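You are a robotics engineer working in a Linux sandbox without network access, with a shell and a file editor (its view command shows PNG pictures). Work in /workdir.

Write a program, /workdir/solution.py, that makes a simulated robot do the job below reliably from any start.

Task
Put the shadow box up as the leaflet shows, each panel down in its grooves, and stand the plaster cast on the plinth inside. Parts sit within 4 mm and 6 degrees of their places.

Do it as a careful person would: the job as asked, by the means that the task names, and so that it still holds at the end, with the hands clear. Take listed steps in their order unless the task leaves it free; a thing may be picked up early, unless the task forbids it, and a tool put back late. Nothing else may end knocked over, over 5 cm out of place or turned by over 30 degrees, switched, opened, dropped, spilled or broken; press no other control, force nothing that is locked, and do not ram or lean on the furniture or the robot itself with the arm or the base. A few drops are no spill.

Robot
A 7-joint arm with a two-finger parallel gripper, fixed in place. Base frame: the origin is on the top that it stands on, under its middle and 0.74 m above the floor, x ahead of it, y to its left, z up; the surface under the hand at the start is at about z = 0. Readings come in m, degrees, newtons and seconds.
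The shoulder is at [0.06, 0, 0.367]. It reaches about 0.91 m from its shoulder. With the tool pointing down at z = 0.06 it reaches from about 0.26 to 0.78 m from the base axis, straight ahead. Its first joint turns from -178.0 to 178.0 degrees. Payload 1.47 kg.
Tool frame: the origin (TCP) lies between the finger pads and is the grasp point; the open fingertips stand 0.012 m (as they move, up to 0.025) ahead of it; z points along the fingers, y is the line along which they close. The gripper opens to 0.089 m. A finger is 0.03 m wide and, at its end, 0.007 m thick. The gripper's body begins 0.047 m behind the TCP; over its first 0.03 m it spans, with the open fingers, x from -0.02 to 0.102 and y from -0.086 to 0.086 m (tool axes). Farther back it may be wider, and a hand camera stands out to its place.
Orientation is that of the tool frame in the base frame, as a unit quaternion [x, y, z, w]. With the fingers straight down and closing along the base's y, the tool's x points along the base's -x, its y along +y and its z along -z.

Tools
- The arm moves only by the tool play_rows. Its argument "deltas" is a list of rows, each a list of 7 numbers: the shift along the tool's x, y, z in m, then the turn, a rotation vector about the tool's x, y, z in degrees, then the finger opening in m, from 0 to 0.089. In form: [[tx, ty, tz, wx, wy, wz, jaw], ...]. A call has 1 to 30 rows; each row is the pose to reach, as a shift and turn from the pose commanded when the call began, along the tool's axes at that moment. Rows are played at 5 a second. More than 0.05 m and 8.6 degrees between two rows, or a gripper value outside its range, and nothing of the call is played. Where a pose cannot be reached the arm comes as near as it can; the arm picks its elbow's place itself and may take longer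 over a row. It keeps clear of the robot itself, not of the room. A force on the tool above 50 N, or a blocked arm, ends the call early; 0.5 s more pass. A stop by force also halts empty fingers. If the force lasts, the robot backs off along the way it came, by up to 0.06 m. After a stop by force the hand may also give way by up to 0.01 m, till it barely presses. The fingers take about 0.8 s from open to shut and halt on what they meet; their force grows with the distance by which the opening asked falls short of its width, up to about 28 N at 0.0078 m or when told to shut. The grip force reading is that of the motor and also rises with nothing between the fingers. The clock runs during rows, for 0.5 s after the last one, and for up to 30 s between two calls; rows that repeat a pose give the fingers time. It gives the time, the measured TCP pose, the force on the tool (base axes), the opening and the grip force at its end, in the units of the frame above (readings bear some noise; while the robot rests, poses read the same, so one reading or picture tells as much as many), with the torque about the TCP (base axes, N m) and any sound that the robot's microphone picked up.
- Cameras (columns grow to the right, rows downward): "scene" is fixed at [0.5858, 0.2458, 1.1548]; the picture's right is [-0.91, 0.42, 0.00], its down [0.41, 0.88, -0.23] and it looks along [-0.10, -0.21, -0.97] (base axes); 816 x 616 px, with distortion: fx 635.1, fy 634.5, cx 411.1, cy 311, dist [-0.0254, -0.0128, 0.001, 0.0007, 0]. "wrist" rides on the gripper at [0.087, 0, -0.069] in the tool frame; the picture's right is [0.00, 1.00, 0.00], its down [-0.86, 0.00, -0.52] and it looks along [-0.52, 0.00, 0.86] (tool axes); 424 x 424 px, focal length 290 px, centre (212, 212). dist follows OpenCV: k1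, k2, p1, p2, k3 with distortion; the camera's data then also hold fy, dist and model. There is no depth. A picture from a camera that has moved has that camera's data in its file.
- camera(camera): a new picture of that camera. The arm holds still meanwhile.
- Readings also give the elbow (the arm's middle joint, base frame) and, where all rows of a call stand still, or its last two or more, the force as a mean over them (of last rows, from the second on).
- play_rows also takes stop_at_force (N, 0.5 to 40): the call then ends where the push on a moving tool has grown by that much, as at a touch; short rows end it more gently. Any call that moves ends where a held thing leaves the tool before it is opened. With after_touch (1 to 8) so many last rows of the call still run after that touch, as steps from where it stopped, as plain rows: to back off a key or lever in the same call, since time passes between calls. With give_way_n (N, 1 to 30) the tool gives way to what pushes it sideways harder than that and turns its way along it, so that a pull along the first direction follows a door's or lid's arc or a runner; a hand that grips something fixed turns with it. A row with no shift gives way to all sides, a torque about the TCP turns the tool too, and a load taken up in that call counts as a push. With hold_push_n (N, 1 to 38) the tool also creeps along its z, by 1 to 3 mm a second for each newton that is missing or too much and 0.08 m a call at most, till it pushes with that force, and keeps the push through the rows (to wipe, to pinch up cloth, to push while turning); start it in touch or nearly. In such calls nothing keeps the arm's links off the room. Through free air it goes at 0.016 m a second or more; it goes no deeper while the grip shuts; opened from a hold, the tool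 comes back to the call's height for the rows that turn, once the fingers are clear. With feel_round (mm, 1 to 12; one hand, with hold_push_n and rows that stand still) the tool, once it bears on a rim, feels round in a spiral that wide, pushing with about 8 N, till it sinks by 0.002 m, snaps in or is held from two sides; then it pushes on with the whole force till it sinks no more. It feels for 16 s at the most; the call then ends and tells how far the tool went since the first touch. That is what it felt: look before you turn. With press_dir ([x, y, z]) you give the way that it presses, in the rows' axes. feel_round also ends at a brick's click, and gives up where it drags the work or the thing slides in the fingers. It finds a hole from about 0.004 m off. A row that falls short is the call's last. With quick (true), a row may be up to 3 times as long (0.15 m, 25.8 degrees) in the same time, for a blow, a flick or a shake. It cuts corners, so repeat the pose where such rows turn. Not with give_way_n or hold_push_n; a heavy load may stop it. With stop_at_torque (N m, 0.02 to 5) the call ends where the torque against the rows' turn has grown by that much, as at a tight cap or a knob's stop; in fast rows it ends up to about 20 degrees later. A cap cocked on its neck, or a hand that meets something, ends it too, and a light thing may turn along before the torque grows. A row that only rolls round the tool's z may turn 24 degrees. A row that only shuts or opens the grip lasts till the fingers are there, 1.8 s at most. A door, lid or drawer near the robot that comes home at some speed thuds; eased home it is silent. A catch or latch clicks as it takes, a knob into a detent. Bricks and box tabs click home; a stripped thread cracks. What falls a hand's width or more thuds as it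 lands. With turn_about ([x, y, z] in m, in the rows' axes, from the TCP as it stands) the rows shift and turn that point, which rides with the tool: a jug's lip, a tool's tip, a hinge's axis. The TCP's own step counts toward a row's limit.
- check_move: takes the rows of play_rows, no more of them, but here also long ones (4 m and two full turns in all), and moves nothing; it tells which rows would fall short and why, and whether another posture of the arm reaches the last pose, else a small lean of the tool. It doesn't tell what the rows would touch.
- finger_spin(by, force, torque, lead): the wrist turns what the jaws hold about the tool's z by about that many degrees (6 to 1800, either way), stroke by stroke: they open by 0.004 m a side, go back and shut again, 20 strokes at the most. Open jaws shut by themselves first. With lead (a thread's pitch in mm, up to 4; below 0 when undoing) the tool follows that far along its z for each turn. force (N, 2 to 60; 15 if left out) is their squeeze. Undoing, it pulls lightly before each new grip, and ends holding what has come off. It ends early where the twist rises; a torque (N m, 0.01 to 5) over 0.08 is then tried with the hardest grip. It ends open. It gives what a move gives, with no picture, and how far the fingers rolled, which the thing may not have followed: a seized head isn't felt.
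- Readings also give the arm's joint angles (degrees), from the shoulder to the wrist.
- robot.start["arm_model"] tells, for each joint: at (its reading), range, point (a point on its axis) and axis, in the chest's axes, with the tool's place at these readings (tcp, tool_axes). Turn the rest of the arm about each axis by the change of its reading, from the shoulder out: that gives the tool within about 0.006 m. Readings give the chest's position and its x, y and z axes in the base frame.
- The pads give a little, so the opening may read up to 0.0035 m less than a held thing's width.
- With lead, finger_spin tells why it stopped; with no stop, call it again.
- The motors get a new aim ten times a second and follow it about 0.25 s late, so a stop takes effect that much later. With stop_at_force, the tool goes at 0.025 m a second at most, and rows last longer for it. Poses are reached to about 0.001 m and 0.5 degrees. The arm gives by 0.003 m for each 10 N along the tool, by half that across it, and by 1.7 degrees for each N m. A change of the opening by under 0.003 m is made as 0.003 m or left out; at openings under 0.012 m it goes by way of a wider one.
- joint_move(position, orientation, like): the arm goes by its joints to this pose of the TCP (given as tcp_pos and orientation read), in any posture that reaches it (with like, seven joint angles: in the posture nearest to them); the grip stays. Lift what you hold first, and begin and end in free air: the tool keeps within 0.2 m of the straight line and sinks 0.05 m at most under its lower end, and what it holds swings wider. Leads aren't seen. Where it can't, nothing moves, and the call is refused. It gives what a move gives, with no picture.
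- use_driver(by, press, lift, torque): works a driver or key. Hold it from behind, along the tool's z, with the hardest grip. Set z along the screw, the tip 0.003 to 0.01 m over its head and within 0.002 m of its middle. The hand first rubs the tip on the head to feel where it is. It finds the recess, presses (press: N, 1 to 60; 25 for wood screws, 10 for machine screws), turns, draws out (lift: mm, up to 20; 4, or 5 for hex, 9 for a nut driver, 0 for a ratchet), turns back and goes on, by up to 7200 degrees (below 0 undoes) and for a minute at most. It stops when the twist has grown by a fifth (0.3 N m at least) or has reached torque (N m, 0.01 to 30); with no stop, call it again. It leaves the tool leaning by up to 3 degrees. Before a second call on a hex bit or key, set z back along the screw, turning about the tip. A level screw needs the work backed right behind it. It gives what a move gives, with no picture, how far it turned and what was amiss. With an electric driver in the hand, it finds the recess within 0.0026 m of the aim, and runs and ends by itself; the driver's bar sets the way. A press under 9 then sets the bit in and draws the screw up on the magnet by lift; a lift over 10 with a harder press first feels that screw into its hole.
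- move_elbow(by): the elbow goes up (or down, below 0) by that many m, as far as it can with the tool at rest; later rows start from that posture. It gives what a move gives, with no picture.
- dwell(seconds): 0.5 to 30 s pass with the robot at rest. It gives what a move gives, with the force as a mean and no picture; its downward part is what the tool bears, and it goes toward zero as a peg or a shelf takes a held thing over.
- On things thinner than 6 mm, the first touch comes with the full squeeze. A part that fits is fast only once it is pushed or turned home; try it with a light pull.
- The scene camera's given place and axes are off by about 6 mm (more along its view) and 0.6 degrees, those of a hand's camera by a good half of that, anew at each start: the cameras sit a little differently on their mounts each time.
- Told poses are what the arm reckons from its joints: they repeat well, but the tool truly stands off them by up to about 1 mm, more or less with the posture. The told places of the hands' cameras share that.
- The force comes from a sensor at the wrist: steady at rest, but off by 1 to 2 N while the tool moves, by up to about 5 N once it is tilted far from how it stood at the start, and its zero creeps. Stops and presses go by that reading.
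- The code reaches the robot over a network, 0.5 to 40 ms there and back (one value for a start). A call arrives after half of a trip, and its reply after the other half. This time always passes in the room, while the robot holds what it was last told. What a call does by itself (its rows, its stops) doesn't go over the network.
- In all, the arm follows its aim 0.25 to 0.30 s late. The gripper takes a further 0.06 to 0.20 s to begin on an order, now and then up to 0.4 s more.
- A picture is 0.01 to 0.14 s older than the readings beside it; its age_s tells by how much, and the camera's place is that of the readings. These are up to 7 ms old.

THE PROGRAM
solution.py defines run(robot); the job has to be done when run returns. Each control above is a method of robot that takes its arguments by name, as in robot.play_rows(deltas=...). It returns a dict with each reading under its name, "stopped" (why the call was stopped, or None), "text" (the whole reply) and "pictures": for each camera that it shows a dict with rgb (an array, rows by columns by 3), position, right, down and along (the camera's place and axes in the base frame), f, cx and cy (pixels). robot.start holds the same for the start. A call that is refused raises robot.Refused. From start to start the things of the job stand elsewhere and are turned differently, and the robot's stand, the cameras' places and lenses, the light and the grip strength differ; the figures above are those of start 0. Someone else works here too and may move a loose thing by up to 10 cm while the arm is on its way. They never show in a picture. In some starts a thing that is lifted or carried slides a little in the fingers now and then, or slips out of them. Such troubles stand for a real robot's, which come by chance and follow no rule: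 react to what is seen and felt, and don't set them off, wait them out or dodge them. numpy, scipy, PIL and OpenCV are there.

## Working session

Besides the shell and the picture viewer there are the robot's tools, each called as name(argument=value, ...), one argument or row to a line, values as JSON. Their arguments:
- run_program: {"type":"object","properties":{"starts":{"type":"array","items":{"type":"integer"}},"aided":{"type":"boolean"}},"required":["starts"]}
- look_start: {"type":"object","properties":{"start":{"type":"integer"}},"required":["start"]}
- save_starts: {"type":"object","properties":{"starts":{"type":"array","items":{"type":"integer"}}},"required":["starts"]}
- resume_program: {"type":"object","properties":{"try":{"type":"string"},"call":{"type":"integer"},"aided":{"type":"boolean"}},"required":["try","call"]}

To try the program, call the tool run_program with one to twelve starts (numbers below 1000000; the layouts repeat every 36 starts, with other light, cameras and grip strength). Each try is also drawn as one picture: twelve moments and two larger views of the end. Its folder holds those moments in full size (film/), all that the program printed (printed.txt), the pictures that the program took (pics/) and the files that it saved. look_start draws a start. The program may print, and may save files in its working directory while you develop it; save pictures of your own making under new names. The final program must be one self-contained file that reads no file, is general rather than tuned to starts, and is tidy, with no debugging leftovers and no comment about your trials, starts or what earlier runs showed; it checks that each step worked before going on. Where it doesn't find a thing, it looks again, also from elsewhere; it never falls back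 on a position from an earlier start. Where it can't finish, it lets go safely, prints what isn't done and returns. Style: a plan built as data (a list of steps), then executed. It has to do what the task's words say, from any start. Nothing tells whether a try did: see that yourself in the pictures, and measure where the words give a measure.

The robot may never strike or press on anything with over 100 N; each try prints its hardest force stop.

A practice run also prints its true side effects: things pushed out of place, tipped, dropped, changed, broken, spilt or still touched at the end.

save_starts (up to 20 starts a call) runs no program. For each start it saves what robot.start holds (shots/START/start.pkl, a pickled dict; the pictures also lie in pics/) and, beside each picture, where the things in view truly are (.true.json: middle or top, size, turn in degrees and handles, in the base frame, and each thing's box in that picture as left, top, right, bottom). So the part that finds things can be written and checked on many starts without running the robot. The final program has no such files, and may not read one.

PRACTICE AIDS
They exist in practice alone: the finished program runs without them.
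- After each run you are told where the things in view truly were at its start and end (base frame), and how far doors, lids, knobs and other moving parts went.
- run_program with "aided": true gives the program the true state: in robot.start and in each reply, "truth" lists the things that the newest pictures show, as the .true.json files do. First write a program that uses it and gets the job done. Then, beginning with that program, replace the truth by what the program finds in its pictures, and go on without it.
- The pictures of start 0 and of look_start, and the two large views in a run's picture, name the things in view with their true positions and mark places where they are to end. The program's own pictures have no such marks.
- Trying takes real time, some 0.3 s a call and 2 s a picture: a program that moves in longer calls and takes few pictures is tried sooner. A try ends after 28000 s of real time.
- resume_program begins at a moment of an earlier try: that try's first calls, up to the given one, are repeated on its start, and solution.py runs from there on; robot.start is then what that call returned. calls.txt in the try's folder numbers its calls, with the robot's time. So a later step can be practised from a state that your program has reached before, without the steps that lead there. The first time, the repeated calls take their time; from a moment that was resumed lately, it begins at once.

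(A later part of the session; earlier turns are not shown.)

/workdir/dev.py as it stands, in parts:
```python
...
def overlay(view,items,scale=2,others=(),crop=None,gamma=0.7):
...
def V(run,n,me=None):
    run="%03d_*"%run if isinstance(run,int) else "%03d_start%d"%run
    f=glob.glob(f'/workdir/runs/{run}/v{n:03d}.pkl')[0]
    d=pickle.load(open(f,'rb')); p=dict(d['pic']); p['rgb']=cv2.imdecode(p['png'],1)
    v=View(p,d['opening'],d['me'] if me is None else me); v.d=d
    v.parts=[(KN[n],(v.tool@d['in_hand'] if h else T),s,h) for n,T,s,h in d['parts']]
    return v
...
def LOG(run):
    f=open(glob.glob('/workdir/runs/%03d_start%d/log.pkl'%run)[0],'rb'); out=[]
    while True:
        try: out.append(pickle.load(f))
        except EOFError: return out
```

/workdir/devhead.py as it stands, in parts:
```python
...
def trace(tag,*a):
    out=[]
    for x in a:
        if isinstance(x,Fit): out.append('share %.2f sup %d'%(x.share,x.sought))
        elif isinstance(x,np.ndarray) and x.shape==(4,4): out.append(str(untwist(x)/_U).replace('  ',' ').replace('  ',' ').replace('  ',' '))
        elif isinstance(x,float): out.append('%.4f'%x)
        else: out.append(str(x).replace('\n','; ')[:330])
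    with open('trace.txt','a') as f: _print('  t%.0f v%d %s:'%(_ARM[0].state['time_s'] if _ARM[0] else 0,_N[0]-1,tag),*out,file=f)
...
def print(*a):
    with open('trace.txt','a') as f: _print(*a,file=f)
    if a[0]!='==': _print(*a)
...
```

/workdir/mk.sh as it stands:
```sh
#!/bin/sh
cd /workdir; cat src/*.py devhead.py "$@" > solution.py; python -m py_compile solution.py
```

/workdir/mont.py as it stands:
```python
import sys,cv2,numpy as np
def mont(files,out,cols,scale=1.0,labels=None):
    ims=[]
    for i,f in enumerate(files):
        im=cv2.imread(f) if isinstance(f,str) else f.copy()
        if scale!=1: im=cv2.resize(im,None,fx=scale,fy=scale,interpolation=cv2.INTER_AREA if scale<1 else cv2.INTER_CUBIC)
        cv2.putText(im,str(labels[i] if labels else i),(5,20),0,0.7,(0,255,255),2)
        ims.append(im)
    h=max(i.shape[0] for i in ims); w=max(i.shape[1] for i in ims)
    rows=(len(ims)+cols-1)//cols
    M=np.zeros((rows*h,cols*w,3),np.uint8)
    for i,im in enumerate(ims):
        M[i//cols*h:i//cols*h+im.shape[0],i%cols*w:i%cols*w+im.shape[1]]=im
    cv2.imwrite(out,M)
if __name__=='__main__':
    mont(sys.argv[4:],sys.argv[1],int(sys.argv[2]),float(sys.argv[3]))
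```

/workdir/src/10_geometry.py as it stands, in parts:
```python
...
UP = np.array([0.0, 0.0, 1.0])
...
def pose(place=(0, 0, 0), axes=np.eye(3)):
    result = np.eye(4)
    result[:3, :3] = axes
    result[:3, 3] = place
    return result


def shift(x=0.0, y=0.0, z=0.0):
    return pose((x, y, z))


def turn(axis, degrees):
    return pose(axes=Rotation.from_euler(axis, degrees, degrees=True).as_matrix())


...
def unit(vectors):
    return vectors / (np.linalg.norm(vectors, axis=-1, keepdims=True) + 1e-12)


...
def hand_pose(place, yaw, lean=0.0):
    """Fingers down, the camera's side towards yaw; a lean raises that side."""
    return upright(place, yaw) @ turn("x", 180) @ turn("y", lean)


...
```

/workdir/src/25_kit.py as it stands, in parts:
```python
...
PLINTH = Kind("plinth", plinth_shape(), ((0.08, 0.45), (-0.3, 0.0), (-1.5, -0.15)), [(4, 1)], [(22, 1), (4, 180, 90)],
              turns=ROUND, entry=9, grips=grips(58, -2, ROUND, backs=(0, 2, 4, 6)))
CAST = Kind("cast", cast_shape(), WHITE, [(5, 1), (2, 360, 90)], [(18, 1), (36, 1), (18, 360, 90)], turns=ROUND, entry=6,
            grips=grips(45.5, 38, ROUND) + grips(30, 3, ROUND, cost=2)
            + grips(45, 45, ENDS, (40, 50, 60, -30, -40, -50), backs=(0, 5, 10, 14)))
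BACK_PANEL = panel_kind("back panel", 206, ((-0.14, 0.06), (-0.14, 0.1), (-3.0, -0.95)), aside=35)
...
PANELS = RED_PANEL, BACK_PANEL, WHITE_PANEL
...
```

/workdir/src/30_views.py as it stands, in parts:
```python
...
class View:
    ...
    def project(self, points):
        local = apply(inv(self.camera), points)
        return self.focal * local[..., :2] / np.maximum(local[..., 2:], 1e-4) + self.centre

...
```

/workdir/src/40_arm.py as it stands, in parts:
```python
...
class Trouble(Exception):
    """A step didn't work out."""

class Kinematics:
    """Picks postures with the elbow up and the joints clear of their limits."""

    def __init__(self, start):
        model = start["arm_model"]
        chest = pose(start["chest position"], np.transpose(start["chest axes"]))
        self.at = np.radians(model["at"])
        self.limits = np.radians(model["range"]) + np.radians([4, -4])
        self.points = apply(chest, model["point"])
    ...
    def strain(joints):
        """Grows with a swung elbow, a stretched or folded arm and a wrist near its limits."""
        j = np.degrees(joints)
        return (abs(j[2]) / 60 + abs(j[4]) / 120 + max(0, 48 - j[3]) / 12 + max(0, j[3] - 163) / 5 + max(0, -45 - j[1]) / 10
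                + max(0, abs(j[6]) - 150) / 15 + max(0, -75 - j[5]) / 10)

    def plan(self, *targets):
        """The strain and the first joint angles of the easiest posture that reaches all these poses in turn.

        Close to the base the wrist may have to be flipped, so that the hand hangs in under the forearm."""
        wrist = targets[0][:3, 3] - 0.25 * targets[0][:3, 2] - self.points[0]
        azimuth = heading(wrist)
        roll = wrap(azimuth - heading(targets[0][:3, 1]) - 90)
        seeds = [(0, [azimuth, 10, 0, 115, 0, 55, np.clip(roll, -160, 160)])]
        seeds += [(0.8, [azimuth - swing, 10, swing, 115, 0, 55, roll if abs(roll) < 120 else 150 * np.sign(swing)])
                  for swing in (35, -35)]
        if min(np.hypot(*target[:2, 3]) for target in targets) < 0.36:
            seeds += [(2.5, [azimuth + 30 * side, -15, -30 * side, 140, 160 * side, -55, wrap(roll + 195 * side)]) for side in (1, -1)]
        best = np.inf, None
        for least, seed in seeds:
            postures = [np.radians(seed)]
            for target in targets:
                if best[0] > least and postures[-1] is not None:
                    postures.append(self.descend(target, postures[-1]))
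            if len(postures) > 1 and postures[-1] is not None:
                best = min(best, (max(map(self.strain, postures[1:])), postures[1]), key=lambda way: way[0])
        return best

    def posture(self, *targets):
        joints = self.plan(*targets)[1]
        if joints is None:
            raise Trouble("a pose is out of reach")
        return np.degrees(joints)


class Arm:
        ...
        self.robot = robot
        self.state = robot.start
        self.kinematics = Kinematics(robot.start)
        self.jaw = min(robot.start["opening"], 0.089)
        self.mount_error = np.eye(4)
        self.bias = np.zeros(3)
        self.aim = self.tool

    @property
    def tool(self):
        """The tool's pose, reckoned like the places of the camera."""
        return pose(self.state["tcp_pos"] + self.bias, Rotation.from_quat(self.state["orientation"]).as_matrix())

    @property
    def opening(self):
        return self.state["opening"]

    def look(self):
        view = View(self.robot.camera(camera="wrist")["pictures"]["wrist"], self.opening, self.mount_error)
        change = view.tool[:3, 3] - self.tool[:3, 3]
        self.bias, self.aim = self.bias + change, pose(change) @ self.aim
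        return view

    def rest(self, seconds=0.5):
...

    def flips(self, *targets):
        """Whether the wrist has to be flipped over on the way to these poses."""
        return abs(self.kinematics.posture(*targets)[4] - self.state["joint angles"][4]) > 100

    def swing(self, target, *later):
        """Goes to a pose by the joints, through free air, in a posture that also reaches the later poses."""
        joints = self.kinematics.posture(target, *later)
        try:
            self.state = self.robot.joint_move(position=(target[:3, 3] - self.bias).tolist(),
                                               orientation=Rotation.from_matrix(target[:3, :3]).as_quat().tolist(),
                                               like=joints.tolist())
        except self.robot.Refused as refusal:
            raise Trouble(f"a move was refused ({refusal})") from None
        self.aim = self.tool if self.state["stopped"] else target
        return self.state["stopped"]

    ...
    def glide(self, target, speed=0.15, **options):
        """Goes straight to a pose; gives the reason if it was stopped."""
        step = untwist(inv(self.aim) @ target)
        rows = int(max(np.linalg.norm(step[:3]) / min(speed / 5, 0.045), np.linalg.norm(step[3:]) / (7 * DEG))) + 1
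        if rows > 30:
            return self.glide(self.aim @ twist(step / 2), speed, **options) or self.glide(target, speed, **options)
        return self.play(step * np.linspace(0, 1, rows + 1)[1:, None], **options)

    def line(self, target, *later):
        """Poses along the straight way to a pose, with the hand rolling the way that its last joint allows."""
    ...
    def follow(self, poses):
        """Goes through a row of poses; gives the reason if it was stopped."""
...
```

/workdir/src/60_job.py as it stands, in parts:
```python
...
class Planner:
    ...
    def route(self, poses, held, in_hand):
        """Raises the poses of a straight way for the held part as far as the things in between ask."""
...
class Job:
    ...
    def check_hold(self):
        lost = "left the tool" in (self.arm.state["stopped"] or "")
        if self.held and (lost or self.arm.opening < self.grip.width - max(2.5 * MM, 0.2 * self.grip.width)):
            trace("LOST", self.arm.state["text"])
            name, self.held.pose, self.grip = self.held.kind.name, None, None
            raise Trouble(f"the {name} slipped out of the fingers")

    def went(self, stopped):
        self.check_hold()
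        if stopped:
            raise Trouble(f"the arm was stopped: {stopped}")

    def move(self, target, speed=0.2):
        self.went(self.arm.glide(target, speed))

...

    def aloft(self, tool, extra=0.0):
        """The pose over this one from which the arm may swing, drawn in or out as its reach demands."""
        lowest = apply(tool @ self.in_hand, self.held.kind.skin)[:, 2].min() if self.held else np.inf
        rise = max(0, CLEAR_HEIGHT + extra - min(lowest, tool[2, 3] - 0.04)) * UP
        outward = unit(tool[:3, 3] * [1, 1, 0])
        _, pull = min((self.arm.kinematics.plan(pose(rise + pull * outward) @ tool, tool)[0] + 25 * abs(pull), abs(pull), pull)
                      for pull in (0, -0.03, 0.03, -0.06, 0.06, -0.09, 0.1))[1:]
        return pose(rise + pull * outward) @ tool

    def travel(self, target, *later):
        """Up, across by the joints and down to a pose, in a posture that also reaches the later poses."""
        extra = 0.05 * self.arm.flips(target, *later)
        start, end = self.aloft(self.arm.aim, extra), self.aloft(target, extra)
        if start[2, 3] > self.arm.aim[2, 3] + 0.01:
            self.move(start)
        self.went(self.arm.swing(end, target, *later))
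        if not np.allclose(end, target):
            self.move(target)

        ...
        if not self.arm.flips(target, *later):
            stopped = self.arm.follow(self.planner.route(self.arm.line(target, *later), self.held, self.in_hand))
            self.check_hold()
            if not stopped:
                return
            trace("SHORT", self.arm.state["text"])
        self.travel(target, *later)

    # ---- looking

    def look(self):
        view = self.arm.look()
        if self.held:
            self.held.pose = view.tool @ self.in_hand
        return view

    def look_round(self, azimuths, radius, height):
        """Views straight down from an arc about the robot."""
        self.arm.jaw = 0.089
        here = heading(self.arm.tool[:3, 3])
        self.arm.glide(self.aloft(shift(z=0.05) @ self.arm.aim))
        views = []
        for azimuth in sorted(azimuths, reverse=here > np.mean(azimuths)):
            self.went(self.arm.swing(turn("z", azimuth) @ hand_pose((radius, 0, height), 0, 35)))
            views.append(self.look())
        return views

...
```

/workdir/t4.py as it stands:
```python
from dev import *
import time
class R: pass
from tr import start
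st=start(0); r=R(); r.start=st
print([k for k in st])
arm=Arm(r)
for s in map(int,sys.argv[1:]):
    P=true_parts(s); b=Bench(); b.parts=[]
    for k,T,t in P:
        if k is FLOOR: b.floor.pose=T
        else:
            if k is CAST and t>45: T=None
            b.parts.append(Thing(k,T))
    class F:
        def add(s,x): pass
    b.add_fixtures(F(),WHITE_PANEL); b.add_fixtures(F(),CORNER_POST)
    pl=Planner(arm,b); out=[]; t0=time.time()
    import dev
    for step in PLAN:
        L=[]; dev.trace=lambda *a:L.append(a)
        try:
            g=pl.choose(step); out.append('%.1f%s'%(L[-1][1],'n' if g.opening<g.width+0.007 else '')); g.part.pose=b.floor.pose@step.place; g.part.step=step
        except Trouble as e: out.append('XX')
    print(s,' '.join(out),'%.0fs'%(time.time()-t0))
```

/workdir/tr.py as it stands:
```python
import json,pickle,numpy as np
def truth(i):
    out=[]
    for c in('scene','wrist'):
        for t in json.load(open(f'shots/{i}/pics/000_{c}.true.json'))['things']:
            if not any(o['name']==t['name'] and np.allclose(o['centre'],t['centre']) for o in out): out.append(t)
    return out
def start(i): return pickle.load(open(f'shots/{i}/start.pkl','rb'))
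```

```bash
cd /workdir; export OMP_NUM_THREADS=1; python - <<'EOF'
from dev import *
for s in (72,96,46):
    L=LOG((16,s))
    print(s,[ (n,np.round(r['joint angles']).astype(int).tolist(),np.round(r['tcp_pos'],2).tolist()) for n,k,r in L[-3:]])
EOF
grep -v "find\|fit:" runs/016_start72/trace.txt | cut -c1-160 | head; grep -v "find\|fit:\|   [a-z]" runs/016_start42/trace.txt | cut -c1-130 | tail -n +50
```

```text
72 [('play_rows', [-24, 50, 4, 74, 11, 52, -74], [0.71, -0.22, 0.16]), ('play_rows', [-24, 47, 4, 73, 11, 56, -74], [0.71, -0.22, 0.19]), ('play_rows', [-25, 37, 4, 50, 9, 88, -68], [0.68, -0.21, 0.43])]
96 [('joint_move', [-29, -41, -2, 161, -2, 60, -134], [0.28, -0.13, 0.27]), ('joint_move', [-42, -47, 3, 170, 20, 51, -72], [0.28, -0.13, 0.25]), ('joint_move', [11, -16, -22, 147, 152, -44, -100], [0.28, -0.13, 0.25])]
46 [('play_rows', [2, 54, -4, 65, -8, 69, 127], [0.71, -0.04, 0.16]), ('play_rows', [3, 51, -5, 64, -7, 72, 127], [0.71, -0.04, 0.19]), ('play_rows', [4, 35, -7, 52, -7, 101, 122], [0.65, -0.04, 0.43])]
  t20 v6 cal: share 0.78 sup 1332 [ 1.11 -4.87 -3.34 0.49 -0.18 0.13]
== back left post
  t33 v12 choose: 2.1723 [ 0. 0. -15. 120.95 -120.95 12.71] 0.0400
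  t69 v13 pick: share 0.77 sup 92 [-0.51 0.81 -0.35 -0.24 -0.48 -0.76]
  t70 v14 still: share 0.80 sup 143 [-0.4 -0.08 0.07 0.08 -0.05 0.57]
  t70 v14 pick: share 0.75 sup 236 [-0.34 -0.13 0.21 0.14 -0.06 0.39]
  t76 v14 grip: 0.0240 [0.0, -0.1, 0.5]
back left post: a move was refused (it found no way there; nothing moved)
== back left post
back left post: a move was refused (it found no way there; nothing moved)
  t177 v28 held: share 0.78 sup 85 [-0.67 0.28 0.07 0.23 0.2 0.42]
  t177 v28 built: share 0.89 sup 329 [-0.02 0.33 -0.01 0.01 -0.01 -0.02]
  t178 v28 above: [ -0.09   0.02 -20.33]
  t180 v28 enter: [ 0.25 -0.53 -6.33] [-0.1, 0.0, -0.6] False
  t182 v28 home: [-0.24  0.03  0.67] [-0.4, -0.1, 0.2] True
  t185 v29 check: share 0.81 sup 79 [-0.15 0.19 -0.09 0.02 -0.25 0.1 ]
== plinth
  t185 v29 choose: 1.2313 [ 0. 0. 2. 173.87 -46.59 -0. ] 0.0740
  t193 v30 pick: share 0.75 sup 156 [-0.42 -0.33 1.77 -0.66 2.05 -2.05]
  t194 v31 still: share 0.52 sup 160 [ 0.31 -0.18 -0.11 0.25 0.49 0.14]
  t194 v31 pick: share 0.62 sup 317 [ 0.02 -0.03 -0.34 0.39 0.49 0.01]
  t199 v31 grip: 0.0581 [-0.2, -0.3, 0.2]
  t204 v32 TRUTH: turning plinth [-0.99  0.46  0.83] 2
  t204 v32 held: share 0.48 sup 170 [-0.38 0.33 0.32 0.32 2.75 -0.02]
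  t204 v32 wider: share 0.48 sup 170 [-0.37 0.33 0.3 0.31 2.77 -0.02]
  t204 v32 built: share 0.87 sup 159 [-0.63 0.34 -0.1 0. -0.02 -0.01]
  t206 v32 above: [  0.22  -0.2  -15.2 ]
  t208 v32 enter: [-0.43 -0.1  -1.4 ] [-0.2, -0.2, -0.6] False
  t209 v32 home: [-0.23 -0.15 -0.3 ] [-0.2, -0.2, 0.8] True
  t213 v33 check: share 0.54 sup 125 [ 0.67 -0.97 0.54 0.36 0.1 0. ]
== plaster cast
  t213 v33 choose: 0.0019 [ 0. 0. -38. 180. 0. 0.] 0.0615
  t217 v34 pick: share 0.82 sup 112 [ 0.17 -1.2 -3.41 1.36 -0.37 -0.02]
  t218 v35 still: share 0.73 sup 163 [-0.12 0.16 -0.9 0.08 0.13 0.04]
  t218 v35 pick: share 0.73 sup 275 [-0.66 0.11 -1.31 0.11 -0.08 0.01]
  t224 v35 grip: 0.0455 [-0.1, 0.1, 0.6]
  t230 v36 TRUTH: plaster cast [-2.29  0.34  1.01] 0
  t230 v36 held: share 0.55 sup 173 [ 0.94 0.32 -0.81 0.33 -1.04 0.01]
  t230 v36 wider: share 0.56 sup 172 [ 1.15 0.33 -1. 0.32 -1.2 0.01]
  t230 v36 built: share 0.69 sup 243 [-0.45 0.03 -0.02 -0. -0. 0.01]
  t232 v36 above: [ -0.12  -0.24 -12.11]
  t234 v36 enter: [-1.02  0.16 -1.51] [-0.4, 0.1, 0.5] True
  t238 v37 check: share 0.89 sup 116 [ 0.54 0.3 1.4 0.02 -0.23 -0. ]
== back panel
  t238 v37 choose: 0.0353 [-35. 0. -20. 0. 180. 0.] 0.0280
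  t242 v38 pick: share 0.65 sup 166 [-0.71 1.69 0.04 -0.05 -0.05 -0.12]
  t243 v39 still: share 0.63 sup 167 [-2.24 0.37 -0.1 -0.28 -0.14 -0.23]
  t243 v39 pick: share 0.59 sup 351 [-0.38 0.24 -0.03 -0.11 -0.03 -0.25]
  t248 v39 grip: 0.0040 [-0.2, 0.4, 0.1]
  t254 v40 TRUTH: back panel [-1.5   0.5   0.47] 0
  t254 v40 side: share 0.69 sup 70 [ 0.02 0.48 -0.01 0.15 -0. 0.04]
  t254 v40 corners: [ 1.  18.5]
  t254 v40 ends: [-2.27 0.48 -1.24 0.15 0.85 0.04]
  t254 v40 built: share 0.73 sup 473 [-0.09 0.5 0.03 -0.01 -0.03 -0.07]
  t258 v40 above: [   0.08    0.16 -155.69]
  t260 v40 enter: [   0.08    0.16 -141.69] [-0.2, -0.1, -0.5] False
  t267 v40 home: [-0.74  0.48 -1.11] [-0.9, 0.3, 1.4] True
  t270 v41 check: share 0.73 sup 142 [ 0.01 0.38 -0. -0.02 0. -0.25]
== red panel
  t270 v41 choose: 1.7100 [ 25. 0. -20. 180. 0. 0.] 0.0280
  t274 v42 pick: share 0.71 sup 128 [ 0.88 -2.2 0.05 0.14 -0.01 -0.51]
  t275 v43 still: share 0.72 sup 158 [ 0.95 -0.28 0.03 0.14 -0.17 -0.14]
  t275 v43 pick: share 0.66 sup 265 [ 0.74 -0.16 -0.04 0.07 -0.02 -0.13]
  t280 v43 grip: 0.0040 [0.1, 0.4, 0.4]
  t286 v44 TRUTH: side panel [-0.65  0.7   0.17] 0
  t286 v44 side: share 0.75 sup 71 [ 0. 0.53 -0.01 0.08 -0. -0.08]
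  t286 v44 corners: [ 4.5 -5. ]
  t286 v44 ends: [-0.07 0.53 0.21 0.08 -1.4 -0.08]
  t286 v44 built: share 0.72 sup 495 [-0.07 0.28 -0.04 -0.01 -0. -0.08]
  t289 v44 above: [   0.12   -0.67 -155.95]
  t292 v44 enter: [  -0.68   -0.37 -142.25] [-0.2, 0.0, 0.0] False
  t298 v44 home: [-0.03 -0.58 -0.78] [-0.7, 0.3, 0.2] True
  t302 v45 check: share 0.56 sup 92 [-0. 0.18 -0. -0.01 0. 0.03]
== white panel
  t302 v45 choose: 1.1919 [ 0. 0. -20. 180. 0. 0.] 0.0280
  t306 v46 pick: share 0.66 sup 118 [ 1.78 -0.26 0.04 -0.79 0.02 -0. ]
  t307 v47 still: share 0.74 sup 84 [ 0.18 -0.02 0.02 0.02 0.08 -0.2 ]
  t307 v47 pick: share 0.68 sup 202 [-0.05 -0. -0.02 0.02 0.02 -0.12]
  t312 v47 grip: 0.0040 [0.0, 0.5, 0.2]
  t318 v48 TRUTH: side panel [-2.32 -0.95  0.02] 0
  t318 v48 side: share 0.54 sup 104 [-0. 0.39 -0.01 0.02 0. 0.29]
  t318 v48 corners: [4.5 3. ]
  t318 v48 ends: [-0.98 0.39 -0.5 0.02 -0.71 0.29]
  t318 v48 built: share 0.59 sup 632 [ 0.33 0.57 0.02 0.03 0. -0.11]
  t321 v48 above: [   0.39    0.52 -156.12]
  t324 v48 enter: [   0.59    0.22 -141.92] [-0.3, -0.3, -0.2] False
  t330 v48 home: [ 0.4   0.86 -0.02] [-0.5, 0.4, 1.1] True
  t334 v49 check: share 0.65 sup 94 [-0. -0.36 -0. 0.02 -0. 0.04]
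== left tie rail
  t334 v49 choose: 0.4742 [ 0. 0. 17. 180. 0. 0.] 0.0360
  t342 v50 pick: share 0.96 sup 178 [-0.1 -0.74 -0.51 -0.32 0.15 0.04]
  t343 v51 still: share 0.92 sup 184 [ 0.16 -0.25 0.18 -0.03 -0.04 -0.01]
  t343 v51 pick: share 0.90 sup 363 [ 0.11 -0.15 0.16 -0.57 -0.03 -0.01]
  t347 v52 still: share 0.91 sup 174 [ 0.09 0.08 0.21 -0. -0.1 -0. ]
  t348 v52 grip: 0.0241 [-0.3, 0.2, 0.2]
  t361 v53 TRUTH: tie rail [-0.19 -0.54 -0.3 ] 0
  t361 v53 held: share 0.84 sup 137 [ 0.3 0.18 0.04 -0.03 -0.3 0.16]
  t361 v53 built: share 0.67 sup 373 [-0.23 -0.07 0.01 -0.04 0. -0.12]
  t362 v53 above: [ -0.15  -0.47 -26.51]
  t364 v53 enter: [ -0.05   0.23 -11.81] [-0.2, -0.1, 0.1] False
  t366 v53 home: [-0.01  0.46  0.39] [-0.3, -0.2, 1.2] True
  t369 v54 check: share 0.88 sup 158 [-0.63 -0.6 -0.85 0.06 0.18 -0.18]
== right tie rail
  t369 v54 choose: 0.0010 [ 0. 0. 17. 180. 0. 0.] 0.0360
  t376 v55 pick: share 0.97 sup 178 [-0.01 -1.1 -0.09 -0.03 0.24 0.03]
  t378 v56 still: share 0.93 sup 172 [-0.18 -0.14 0.23 -0.01 -0.02 0.02]
  t378 v56 pick: share 0.93 sup 351 [-0.03 -0.09 0.37 -0.32 -0.1 0.01]
  t381 v57 still: share 0.90 sup 174 [-0.17 -0.03 0.08 -0.05 -0.01 -0.03]
  t383 v57 grip: 0.0241 [-0.3, -0.4, 0.7]
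  t395 v58 TRUTH: tie rail [-0.32 -1.29 -0.28] 0
  t395 v58 held: share 0.84 sup 137 [-0.43 0.21 0.21 0. -0.08 0.18]
  t395 v58 built: share 0.55 sup 357 [-0.36 0.7 0.02 -0.02 -0.01 0.07]
  t397 v58 above: [ -0.52  -0.13 -25.6 ]
  t399 v58 enter: [ -0.42   0.07 -12.1 ] [-0.2, -0.2, 0.1] False
  t400 v58 home: [-0.35  0.22  0.9 ] [-0.4, -0.2, 0.9] True
  t404 v59 check: share 0.92 sup 163 [ 0.43 -0.71 -0.85 0.01 0.51 0.03]
== roof shade
  t404 v59 choose: 0.0049 [ 25. 0. 11. 180. 0. 0.] 0.0720
  t410 v60 pick: share 0.72 sup 240 [ 0.08 -0.28 -0.35 0.31 0.23 0.18]
  t412 v61 still: share 0.78 sup 246 [-0.7 0.26 -0.11 0.04 0.1 -0.01]
  t412 v61 pick: share 0.69 sup 486 [-0.58 0.14 -0.2 0.5 0.09 -0. ]
  t415 v62 still: share 0.79 sup 177 [-0.44 0.09 0.24 0.01 0.02 -0.01]
  t417 v62 grip: 0.0561 [-0.2, -0.1, 0.4]
  t426 v63 TRUTH: roof shade [-1.09  0.78 -0.31] 1
  t426 v63 held: share 0.69 sup 146 [-0.4 0.1 -0.49 0.11 0.14 0.01]
  t426 v63 built: share 0.82 sup 207 [-0.85 0.52 -0.04 -0.01 -0.01 0.14]
  t428 v63 above: [ -0.05  -0.13 -16.17]
  t430 v63 enter: [-0.18  0.18 -1.82] [-0.1, -0.3, -0.1] False
  t431 v63 home: [-0.58  0.38 -0.12] [-0.5, 0.0, 0.4] True
  t434 v64 check: share 0.83 sup 227 [ 1.35 -0.45 0.12 -0.04 0.03 0.09]
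  t439 v67 review: roof shade share 0.80 sup 417 [ 0.45 1.07 -0.91 -1.03 0.24 0.32]
  t439 v67 review: tie rail share 0.73 sup 157 [ 0.49 -0.34 0.81 -0.38 0.06 -0.09]
  t439 v67 review: tie rail share 0.92 sup 124 [ 1.52 0.39 -0.22 -0.04 -0.12 0.07]
  t439 v67 review: plinth share 0.46 sup 20 [1.77 1.08 0.01 0. 0.01 0. ]
  t439 v67 review: cast share 0.85 sup 70 [-0.42 1.14 -0.81 -0.48 -0.04 0. ]
```

```bash
cd /workdir; cat > ed.py <<'EOF'
def sub(f,a,b,cnt=1):
    s=open(f).read(); assert a in s,(f,a); open(f,'w').write(s.replace(a,b,cnt))
def between(f,a,b,new):
    s=open(f).read(); i=s.index(a); j=s.index(b,i) if b else len(s); open(f,'w').write(s[:i]+new+s[j:])
G,S,K,W,F,A,B,J=['src/'+n+'.py' for n in ('10_geometry','20_shapes','25_kit','30_views','35_finder','40_arm','50_bench','60_job')]
EOF
python - <<'EOF'
from ed import *
sub(A,'''        return (abs(j[2]) / 60 + abs(j[4]) / 120 +''','''        return (abs(j[2]) / 60 + abs(j[4]) / 120 + 4 * (abs(j[4]) > 120) +''')
sub(A,'''max(0, j[3] - 163) / 5 + max(0, -45 - j[1]) / 10
                + max''','''max(0, j[3] - 163) / 5
                + max(0, -50 - j[1]) / 10 + max''')
sub(A,"seeds += [(2.5, [azimuth + 30","seeds += [(6, [azimuth + 30")
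sub(A,"for target in targets) < 0.36:","for target in targets) < 0.32:")
between(A,'    def flips(','    def swing(','''    @property
    def flipped(self):
        return abs(self.state["joint angles"][4]) > 120

    def needs_flip(self, *targets):
        return abs(self.kinematics.posture(*targets)[4]) > 120

''')
between(J,'    def travel(','    # ---- looking','''    def flip(self, *targets):
        """Flips the wrist over, or back, at a place where there is room for that."""
        arm, here = self.arm, self.arm.aim
        outward = unit(targets[0][:3, 3] * [1, 1, 0])
        for radius, height in ((0.36, 0.41), (0.42, 0.38), (0.32, 0.44), (0.48, 0.42)):
            hub = pose(radius * outward + height * UP, targets[0][:3, :3])
            if arm.flipped:
                self.move(pose(radius * unit(here[:3, 3] * [1, 1, 0]) + height * UP, here[:3, :3]))
            else:
                self.went(arm.swing(hub))
            try:
                return self.went(arm.swing(arm.aim, *([] if arm.flipped else targets)))
            except Refusal:
                trace("NOFLIP")
        raise Trouble("the wrist can't be flipped")

    def travel(self, target, *later):
        """Up, across by the joints and down to a pose, in a posture that also reaches the later poses."""
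        start, end = self.aloft(self.arm.aim), self.aloft(target)
        if start[2, 3] > self.arm.aim[2, 3] + 0.01:
            self.move(start)
        if self.arm.flipped != self.arm.needs_flip(end, target, *later):
            self.flip(end, target, *later)
        self.went(self.arm.swing(end, target, *later))
        if not np.allclose(end, target):
            self.move(target)

    def carry(self, target, *later):
        """Takes the held part to a pose by the straight way, or else by the joints."""
        if self.arm.flipped == self.arm.needs_flip(target, *later):
            stopped = self.arm.follow(self.planner.route(self.arm.line(target, *later), self.held, self.in_hand))
            self.check_hold()
            if not stopped:
                return
            trace("SHORT", self.arm.state["text"])
        self.travel(target, *later)

''')
sub(J,'def aloft(self, tool, extra=0.0):','def aloft(self, tool):')
sub(J,'CLEAR_HEIGHT + extra -','CLEAR_HEIGHT -')
sub(A,'''class Kinematics:''','''class Refusal(Trouble):
    """The robot wouldn't make a move."""


class Kinematics:''')
sub(A,'raise Trouble(f"a move was refused','raise Refusal(f"a move was refused')
sub(J,'''            self.went(self.arm.swing(turn("z", azimuth) @ hand_pose((radius, 0, height), 0, 35)))''','''            self.travel(turn("z", azimuth) @ hand_pose((radius, 0, height), 0, 35))''')
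sub(J,'''        self.arm.glide(self.aloft(shift(z=0.05) @ self.arm.aim))
''','''        self.move(self.aloft(shift(z=0.04) @ self.arm.aim))
''')
EOF
./mk.sh; export OMP_NUM_THREADS=1 OPENBLAS_NUM_THREADS=1; (timeout 500 python -u t4.py 24 10 30 19 | tail -n +2) & (timeout 500 python -u t4.py 0 22 16 33| tail -n +2); wait
```

```text
0 2.5 1.9 0.0 0.7 0.6 0.0 0.0 0.2 1.0 0.0 0.0 0.0 4s
22 0.0 1.0 0.0 3.0 0.6 0.2 0.1 0.0 4.2 0.1 2.5 0.0 3s
16 2.9 0.1 0.6 0.0 0.6 0.4 0.0 2.5 1.0 2.0 1.6 0.0 5s
33 0.7 3.0 0.0 1.2 3.1 3.8 0.0 0.7 1.3 0.0 0.7 0.0 8s
24 0.0 2.5 0.0 3.9 2.7 5.8 0.0 0.9 8.3 1.3 7.1 0.0 12s
10 2.5 0.0 2.5 0.0 0.7 0.0 0.0 6.3 0.2 5.3 0.0 0.0 7s
30 0.0 1.0 0.0 3.5 1.0 0.6 0.0 0.0 4.9 0.0 3.4 0.0 5s
19 3.8 0.5 0.9 0.0 0.6 0.0 0.0 3.9 1.1 2.6 3.4n 0.0 6s
```

run_program(
  starts=[72,96,46,53],
  aided=true,
)

```text
start 72: the program ran to its end; ended at 465 s after 303 calls; force stops 0; side effects: none; picture: runs/017_start72/film.png
truly, at the start (base frame, m): stage floor middle [0.412, 0.066, 0.014], turned 59.0 degrees; corner post middle [0.797, -0.126, 0.099], turned 136.0 degrees; corner post middle [0.707, -0.219, 0.099], turned 136.0 degrees; end post middle [0.752, -0.173, 0.099], turned 136.0 degrees; end post middle [0.661, -0.265, 0.099], turned 136.0 degrees; back panel middle [0.104, 0.353, 0.083], turned -137.0 degrees; side panel middle [0.166, 0.287, 0.083], turned -137.0 degrees; side panel middle [0.227, 0.221, 0.083], turned -137.0 degrees; tie rail middle [0.7, -0.138, 0.011], turned 46.0 degrees; tie rail middle [0.643, -0.115, 0.011], turned -134.0 degrees; roof shade middle [0.575, -0.076, 0.017], turned -134.0 degrees; turning plinth middle [0.35, 0.37, 0.017], turned 143.0 degrees; plaster cast middle [0.222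, 0.497, 0.052], turned 5.0 degrees; parts board middle [0.193, 0.316, 0.014], turned 133.0 degrees
truly, at the end (base frame, m): stage floor middle [0.412, 0.066, 0.014], turned 59.0 degrees; corner post middle [0.406, 0.198, 0.096], turned -31.0 degrees; corner post middle [0.293, 0.008, 0.096], turned 59.0 degrees; end post middle [0.53, 0.124, 0.096], turned -122.0 degrees; end post middle [0.418, -0.065, 0.096], turned -121.0 degrees; back panel middle [0.35, 0.104, 0.093], turned -121.0 degrees; side panel middle [0.356, -0.029, 0.093], turned 150.0 degrees; side panel middle [0.469, 0.161, 0.093], turned -31.0 degrees; tie rail middle [0.468, 0.16, 0.173], turned 149.0 degrees; tie rail middle [0.356, -0.028, 0.173], turned 149.0 degrees; roof shade middle [0.364, 0.095, 0.181], turned 59.0 degrees; plaster cast middle [0.422, 0.059, 0.08], turned 64.0 degrees; parts board middle [0.194, 0.315, 0.014], turned 133.0 degrees

start 96: the program ran to its end; ended at 265 s after 155 calls; force stops 0; side effects: none; picture: runs/017_start96/film.png
truly, at the start (base frame, m): stage floor middle [0.279, -0.132, 0.014], turned 158.0 degrees; corner post middle [0.422, -0.566, 0.099], turned 93.0 degrees; corner post middle [0.292, -0.573, 0.099], turned 93.0 degrees; end post middle [0.357, -0.569, 0.099], turned 93.0 degrees; end post middle [0.227, -0.576, 0.099], turned 93.0 degrees; back panel middle [0.284, 0.248, 0.083], turned -177.0 degrees; side panel middle [0.289, 0.158, 0.083], turned -177.0 degrees; side panel middle [0.294, 0.068, 0.083], turned -177.0 degrees; tie rail middle [0.335, -0.519, 0.011], turned 0.0 degrees; tie rail middle [0.362, -0.438, 0.011], turned -1.0 degrees; roof shade middle [0.292, -0.378, 0.017], turned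 -177.0 degrees; turning plinth middle [0.427, 0.077, 0.017], turned 11.0 degrees; plaster cast middle [0.303, 0.122, 0.052], turned 6.0 degrees; parts board middle [0.297, -0.468, 0.011], turned 93.0 degrees; leaflet middle [-0.065, -0.415, 0.133], turned 90.0 degrees
truly, at the end (base frame, m): stage floor middle [0.279, -0.132, 0.014], turned 158.0 degrees; corner post middle [0.355, -0.24, 0.096], turned 158.0 degrees; corner post middle [0.15, -0.157, 0.096], turned 68.0 degrees; end post middle [0.408, -0.106, 0.096], turned -22.0 degrees; end post middle [0.204, -0.024, 0.096], turned -22.0 degrees; back panel middle [0.284, 0.248, 0.083], turned -177.0 degrees; side panel middle [0.289, 0.158, 0.083], turned -177.0 degrees; side panel middle [0.294, 0.068, 0.083], turned -177.0 degrees; tie rail middle [0.335, -0.519, 0.011], turned 0.0 degrees; tie rail middle [0.362, -0.438, 0.011], turned -1.0 degrees; roof shade middle [0.292, -0.378, 0.017], turned -177.0 degrees; turning plinth middle [0.284, -0.121, 0.029], turned -130.0 degrees; plaster cast middle [0.303, 0.122, 0.052], turned 6.0 degrees; parts board middle [0.329, 0.162, 0.014], turned 93.0 degrees
plaster cast: the cast has been moved
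plaster cast: the cast has been moved
stopped: the plaster cast couldn't be fitted
not done: plaster cast
not done: back panel
not done: red panel
not done: white panel
not done: left tie rail
not done: right tie rail
not done: roof shade

start 46: the program ran to its end; ended at 276 s after 179 calls; force stops 0; side effects: none; picture: runs/017_start46/film.png
truly, at the start (base frame, m): stage floor middle [0.331, 0.145, 0.014], turned 28.0 degrees; corner post middle [0.709, -0.044, 0.099], turned 146.0 degrees; corner post middle [0.636, -0.151, 0.099], turned 146.0 degrees; end post middle [0.673, -0.098, 0.099], turned 146.0 degrees; end post middle [0.599, -0.205, 0.099], turned 146.0 degrees; back panel middle [0.04, 0.405, 0.083], turned -135.0 degrees; side panel middle [0.104, 0.341, 0.083], turned -135.0 degrees; side panel middle [0.168, 0.278, 0.083], turned -135.0 degrees; tie rail middle [0.638, -0.027, 0.011], turned -131.0 degrees; tie rail middle [0.555, -0.06, 0.011], turned -124.0 degrees; roof shade middle [0.481, -0.034, 0.017], turned -124.0 degrees; turning plinth middle [0.308, 0.429, 0.015], turned -128.0 degrees; plaster cast middle [0.26, 0.361, 0.052], turned 127.0 degrees; parts board middle [0.556, -0.085, 0.011], turned 146.0 degrees; leaflet middle [0.238, -0.278, 0.133], turned 117.0 degrees
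truly, at the end (base frame, m): stage floor middle [0.331, 0.145, 0.014], turned 28.0 degrees; corner post middle [0.201, 0.159, 0.096], turned 28.0 degrees; corner post middle [0.395, 0.26, 0.096], turned -62.0 degrees; end post middle [0.267, 0.031, 0.096], turned -152.0 degrees; end post middle [0.462, 0.133, 0.096], turned -152.0 degrees; back panel middle [0.105, 0.356, 0.08], turned -138.0 degrees; side panel middle [0.107, 0.338, 0.082], turned -135.0 degrees; side panel middle [0.169, 0.276, 0.083], turned -135.0 degrees; tie rail middle [0.638, -0.027, 0.011], turned -131.0 degrees; tie rail middle [0.555, -0.06, 0.011], turned -124.0 degrees; roof shade middle [0.481, -0.034, 0.017], turned -124.0 degrees; turning plinth middle [0.337, 0.135, 0.029], turned -103.0 degrees; plaster cast middle [0.337, 0.135, 0.08], turned 155.0 degrees; parts board middle [0.132, 0.369, 0.014], turned 135.0 degrees
back panel: the back panel slipped out of the fingers
back panel: the back panel has been moved
stopped: the back panel couldn't be fitted
not done: back panel
not done: red panel
not done: white panel
not done: left tie rail
not done: right tie rail
not done: roof shade

start 53: the program ran to its end; ended at 221 s after 136 calls; force stops 0; side effects: none; picture: runs/017_start53/film.png
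truly, at the start (base frame, m): stage floor middle [0.416, 0.06, 0.014], turned 40.0 degrees; corner post middle [0.79, -0.121, 0.099], turned 135.0 degrees; corner post middle [0.698, -0.213, 0.099], turned 135.0 degrees; end post middle [0.744, -0.167, 0.099], turned 135.0 degrees; end post middle [0.652, -0.259, 0.099], turned 135.0 degrees; back panel middle [0.138, 0.348, 0.083], turned -140.0 degrees; side panel middle [0.196, 0.279, 0.083], turned -140.0 degrees; side panel middle [0.254, 0.21, 0.083], turned -140.0 degrees; tie rail middle [0.731, -0.123, 0.011], turned 44.0 degrees; tie rail middle [0.572, -0.296, 0.011], turned -31.0 degrees; roof shade middle [0.568, -0.069, 0.017], turned -135.0 degrees; turning plinth middle [0.347, 0.364, 0.017], turned 48.0 degrees; plaster cast middle [0.139, 0.514, 0.023], turned 32.0 degrees; parts board middle [0.225, 0.306, 0.014], turned 130.0 degrees
truly, at the end (base frame, m): stage floor middle [0.416, 0.06, 0.014], turned 40.0 degrees; corner post middle [0.454, 0.186, 0.096], turned -51.0 degrees; corner post middle [0.285, 0.046, 0.096], turned 39.0 degrees; end post middle [0.546, 0.074, 0.096], turned -140.0 degrees; end post middle [0.377, -0.066, 0.096], turned -140.0 degrees; back panel middle [0.138, 0.347, 0.083], turned -140.0 degrees; side panel middle [0.196, 0.278, 0.083], turned -140.0 degrees; side panel middle [0.254, 0.209, 0.083], turned -140.0 degrees; tie rail middle [0.731, -0.123, 0.011], turned 44.0 degrees; tie rail middle [0.572, -0.296, 0.011], turned -31.0 degrees; roof shade middle [0.568, -0.069, 0.017], turned -135.0 degrees; turning plinth middle [0.255, 0.396, 0.017], turned 45.0 degrees; plaster cast middle [0.139, 0.514, 0.023], turned 32.0 degrees; parts board middle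 [0.225, 0.306, 0.014], turned 130.0 degrees
plinth: the fingers missed the plinth
plinth: the plinth isn't where it was
plinth: there is no way to take the plinth
stopped: the plinth couldn't be fitted
not done: plinth
not done: plaster cast
not done: back panel
not done: red panel
not done: white panel
not done: left tie rail
not done: right tie rail
not done: roof shade
```

```bash
cd /workdir; for s in 96 46 53; do echo "--- $s"; grep -v "review" runs/017_start$s/trace.txt | cut -c1-170 | tail -n 34 | grep -v "^not done"; done
```

```text
--- 96
  t201 v31 pick: share 0.62 sup 314 [ 0.45 -0. 0.5 -0.23 1.39 0.02]
  t206 v31 grip: 0.0576 [0.0, 0.5, 0.1]
  t215 v32 TRUTH: turning plinth [-0.44  0.9  -4.77] 0
  t215 v32 held: share 0.46 sup 180 [-0.81 0.61 -6.5 0.22 1.09 -0.01]
  t215 v32 wider: share 0.46 sup 180 [-0.73 0.61 -6.57 0.2 1.14 -0.01]
  t215 v32 built: share 0.85 sup 115 [ 0.39 -1.32 -0.09 0.01 -0.01 -0.04]
  t215 v32    front left post: share 0.95 sup 55 [-0.22 -0.06]
  t216 v32 above: [ -0.27   0.58 -14.67]
  t219 v32 enter: [-0.47  0.44 -3.37] [0.3, -0.1, 1.2] True
  t222 v33 check: share 0.66 sup 157 [0.3 0.77 1.65 0.43 0.88 0.01]
== plaster cast
  t222 v33 choose: 5.9459 [ 0. 0. -3. 127.28 127.28 0. ] 0.0460
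  t233 v34 pick: share 0.96 sup 53 [ 1.35 -0.92 1.01 -1.72 -0.09 0.17]
  t234 v35 still: share 0.00 sup 0 [ 0. 0. 0. -0. 0. -0.]
plaster cast: the cast has been moved
== plaster cast
  t242 v38 find: cast 1.4805 [302.36 120.27 108.39 -0.34 -0.77 2.07]
  t242 v38    fit: share 0.83 sup 86 [302.29 120.65 98.86 -0.16 0.35 1.48]
== plaster cast
  t242 v38 choose: 6.0641 [ 0. 0. -3. 127.28 127.28 0. ] 0.0460
  t257 v39 pick: share 0.99 sup 46 [ 0.38 -0.14 0.8 0.07 -0.05 -0.01]
  t258 v40 still: share 0.00 sup 0 [ 0. 0. 0. -0. 0. -0.]
plaster cast: the cast has been moved
== plaster cast
  t266 v43 find: cast 1.4629 [302.62 119.05 103. -0.86 0.31 -10.31]
  t266 v43    fit: share 0.82 sup 81 [301.96 120.94 97.86 0.72 0.68 -10.23]
stopped: the plaster cast couldn't be fitted
--- 46
  t234 v36 held: share 0.53 sup 183 [ 1.36 0.33 -0.99 -0.12 -0.98 0. ]
  t234 v36 wider: share 0.54 sup 183 [ 1.68 0.34 -1.3 -0.14 -1.22 0. ]
  t234 v36 built: share 0.67 sup 267 [-1.03 0.1 -0.01 0. -0. 0. ]
  t234 v36    front right post: share 0.89 sup 38 [-0.03  0.09]
  t234 v36    plinth: share 0.49 sup 83 [ 0.66 -0.04]
  t236 v36 above: [  0.26   0.64 -11.92]
  t238 v36 enter: [-0.42 -0.29 -1.32] [0.1, -0.3, 0.4] True
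  t241 v37 check: share 0.88 sup 112 [ 0.11 -0.15 1.22 -0.02 -0.29 0. ]
== back panel
  t241 v37 choose: 0.0079 [ 35. 0. -20. 180. 0. 0.] 0.0280
  t245 v38 pick: share 0.64 sup 104 [-0.39 -1.02 0.01 -0.66 0.01 -1.51]
  t246 v39 still: share 0.60 sup 127 [-3.42 -0.06 0.03 0.36 -0.06 0.06]
  t246 v39 pick: share 0.50 sup 287 [ 0.26 -0.04 0. 0.37 0.01 0.08]
  t251 v39 grip: 0.0040 [-1.1, 0.7, 0.2]
  t255 v39 LOST: time_s: 254.9; tcp_pos: [0.166, 0.3436, 0.3079]; orientation: [0.942, 0.335, 0.0, -0.004]; force: [0.3, -0.7, -0.3]; wrist_torque: [0.09, 0.03, 0.0]; ope
back panel: the back panel slipped out of the fingers
== back panel
  t260 v42 find: back panel 1.0151 [113.11 349.74 159.12 3.22 3.1 41.61]
  t260 v42    fit: share 0.45 sup 282 [114.36 348.03 158.33 8.18 4.83 41.25]
== back panel
  t260 v42 choose: 0.9372 [ 35. 0. -20. 180. 0. 0.] 0.0280
  t268 v43 pick: share 0.48 sup 153 [-12.15 -6.96 3.16 -1.56 0.56 2.68]
  t269 v44 still: share 0.44 sup 175 [-1.37 6.7 -1.04 0.15 -0.36 -2.63]
back panel: the back panel has been moved
== back panel
  t276 v47 find: back panel 0.9935 [110.31 349.04 159.46 7.37 2.4 41.67]
  t276 v47    fit: share 0.51 sup 188 [112.7 346.95 154.33 8.66 3.1 41.34]
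stopped: the back panel couldn't be fitted
--- 53
  t175 v28 grip: 0.0241 [0.1, -0.2, 0.3]
  t186 v29 TRUTH: end post [ 0.76 -0.3   2.16] 0
  t186 v29 held: share 0.85 sup 102 [-1.07 -0.79 2.09 -0.41 0.43 -0.28]
  t186 v29 built: share 0.73 sup 238 [ 0.09 -0.52 0.02 -0. -0.01 0.21]
  t186 v29    back right post: share 0.84 sup 125 [0.02 0.1 ]
  t187 v29 above: [ -0.29   0.35 -19.88]
  t189 v29 enter: [ 0.19  0.67 -6.08] [0.0, 0.1, -0.5] False
  t190 v29 home: [-0.19 -0.13  0.42] [-0.3, 0.0, 0.8] True
  t194 v30 check: share 0.89 sup 97 [ 0.15 0.56 -0.16 -0.23 -0.13 -0.26]
== plinth
  t194 v30 choose: 0.6407 [ 0. 0. 2. 180. 0. 0.] 0.0740
  t200 v31 pick: share 0.77 sup 157 [ 2.71 -0.13 -2.74 -1.28 -0.11 -3.45]
  t201 v32 still: share 0.56 sup 163 [-0.09 1. -0.87 0.09 -0.21 1.25]
  t201 v32 pick: share 0.54 sup 319 [-0.87 0.43 -2.17 0.27 0.21 0.01]
  t207 v32 grip: 0.0000 [-0.1, 0.0, 0.1]
plinth: the fingers missed the plinth
== plinth
  t210 v32 choose: 0.6384 [ 0. 0. 2. 173.87 46.59 0. ] 0.0740
  t214 v33 pick: share 0.14 sup 156 [ 1.83 5.68 0.42 -0.09 0.65 0.03]
plinth: the plinth isn't where it was
== plinth
  t221 v36 find: plinth 1.2987 [253.66 395.85 23.9 -2.02 -3.62 -3.23]
  t221 v36    fit: share 0.74 sup 77 [254.06 395.86 26.36 -3.84 -3.66 -3.31]
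== plinth
plinth: there is no way to take the plinth
stopped: the plinth couldn't be fitted
```

```bash
cd /workdir; export OMP_NUM_THREADS=1; python -u -c "
from dev import *
ims=[]
for r,n,ks in ((96,34,(CAST,)),(96,35,(CAST,)),(96,32,(PLINTH,)),(53,32,(PLINTH,)),(46,41,PANELS),(46,43,(BACK_PANEL,)),(46,44,(BACK_PANEL,)),(53,35,(PLINTH,*PANELS))):
    v=V((17,r),n); ims.append(overlay(v,[(k.shape,T) for k,T,s,h in v.parts if k in ks],1.0))
mont(ims,'tmp/a.png',4)
L=LOG((17,46))
for n,k,r in L:
    if 250<r['time_s']<256: print(n,r['time_s'],r['tcp_pos'],r['opening'],r['stopped'],len(k.get('deltas',[])),r['text'][-200:] if r['time_s']>254 else '')
"
```

```text
play_rows 250.8 [0.0664, 0.4288, 0.1372] 0.004 None 2 
play_rows 252.2 [0.0669, 0.4279, 0.1672] 0.004 None 4 
play_rows 254.9 [0.166, 0.3436, 0.3079] 0.0 stopped in row 11: the held thing left the tool; the commanded pose is now the measured one 22  [-0.0001, 0.0001, 0.367]
chest axes: [[1.0, 0.0001, 0.0], [-0.0001, 1.0, 0.0], [0.0, 0.0, 1.0]]
heard: thud
stopped in row 11: the held thing left the tool; the commanded pose is now the measured one
```

View /workdir/tmp/a.png

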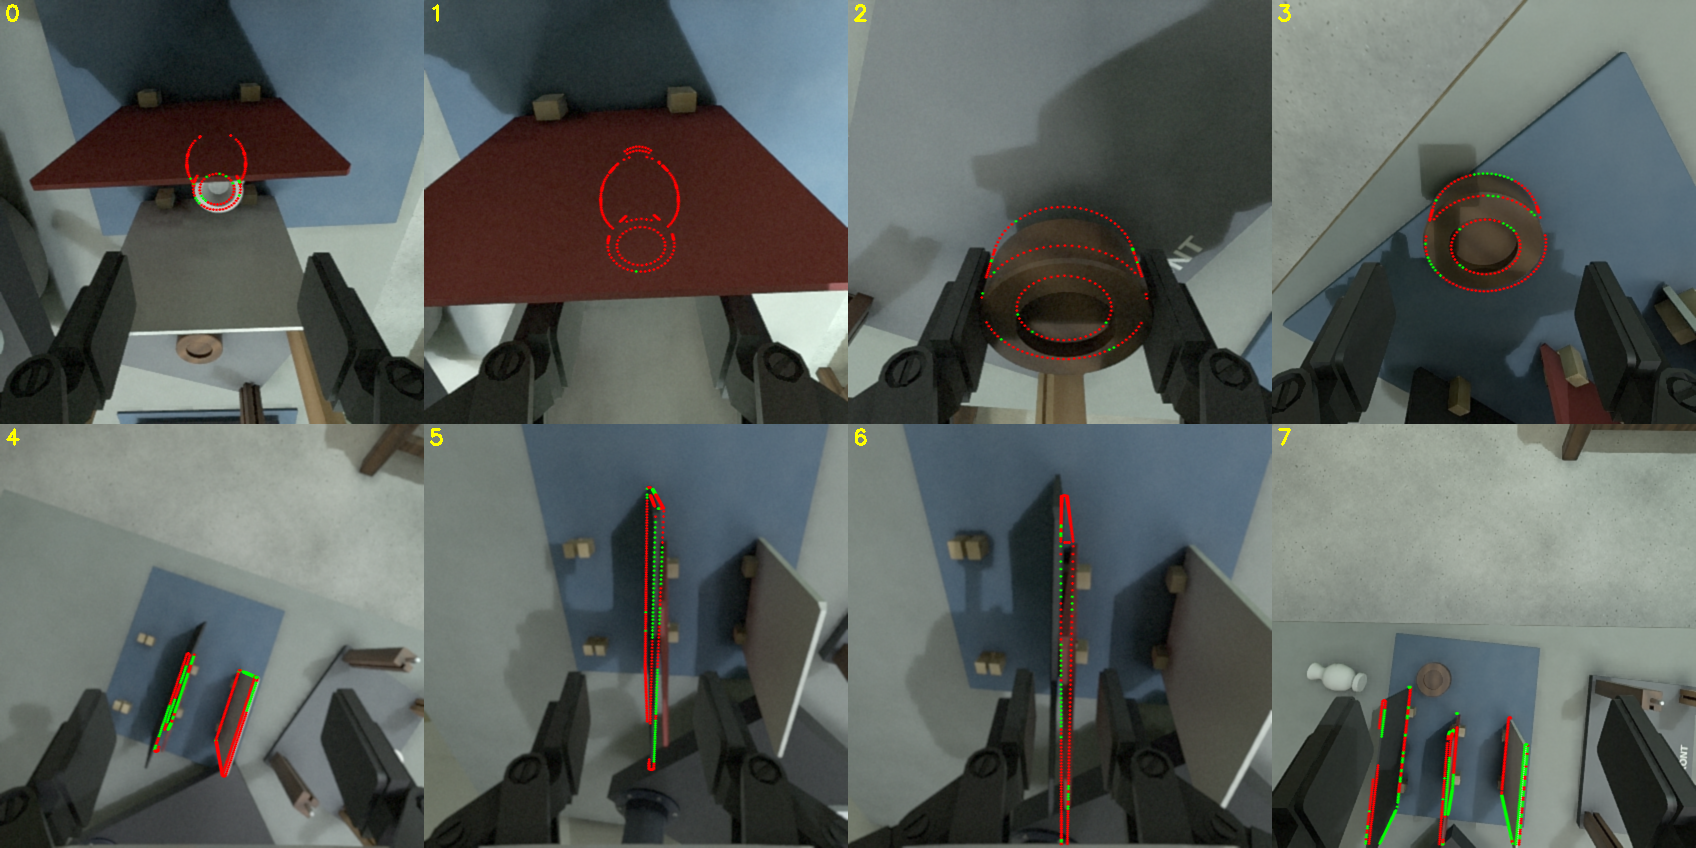

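```bash
cd /workdir; export OMP_NUM_THREADS=1; python -u -c "
from dev import *
ims=[]
for r,n in (((17,96),31),((17,96),32),((17,53),32),((16,42),31),((16,42),32),((16,42),33)):
    v=V(r,n); T=[T for k,T,s,h in v.parts if k is PLINTH][0]
    t=[t for t in v.d['truth'] if 'plinth' in t['name']][0]; print(t['centre'],t['size'],t['tilt'],T[:3,3])
    c=v.project(np.array(t['centre'])); im=overlay(v,[],3,gamma=0.5); x,y=(c*3).astype(int)
    h=280; im=cv2.copyMakeBorder(im,h,h,h,h,0)[y:y+2*h,x:x+2*h]; ims.append(im)
mont(ims,'tmp/a.png',3)
"
```

```text
[0.427, 0.077, 0.017] [0.058, 0.058, 0.022] 0 [0.43 0.08 0.03]
[0.284, -0.121, 0.064] [0.058, 0.058, 0.022] 0 [ 0.28 -0.12  0.07]
[0.336, 0.367, 0.017] [0.058, 0.058, 0.022] 0 [0.35 0.36 0.03]
[0.456, -0.029, 0.017] [0.058, 0.058, 0.022] 0 [ 0.46 -0.03  0.03]
[0.363, -0.239, 0.058] [0.058, 0.058, 0.022] 2 [ 0.36 -0.24  0.07]
[0.363, -0.238, 0.029] [0.058, 0.058, 0.022] 0 [ 0.36 -0.24  0.04]
```

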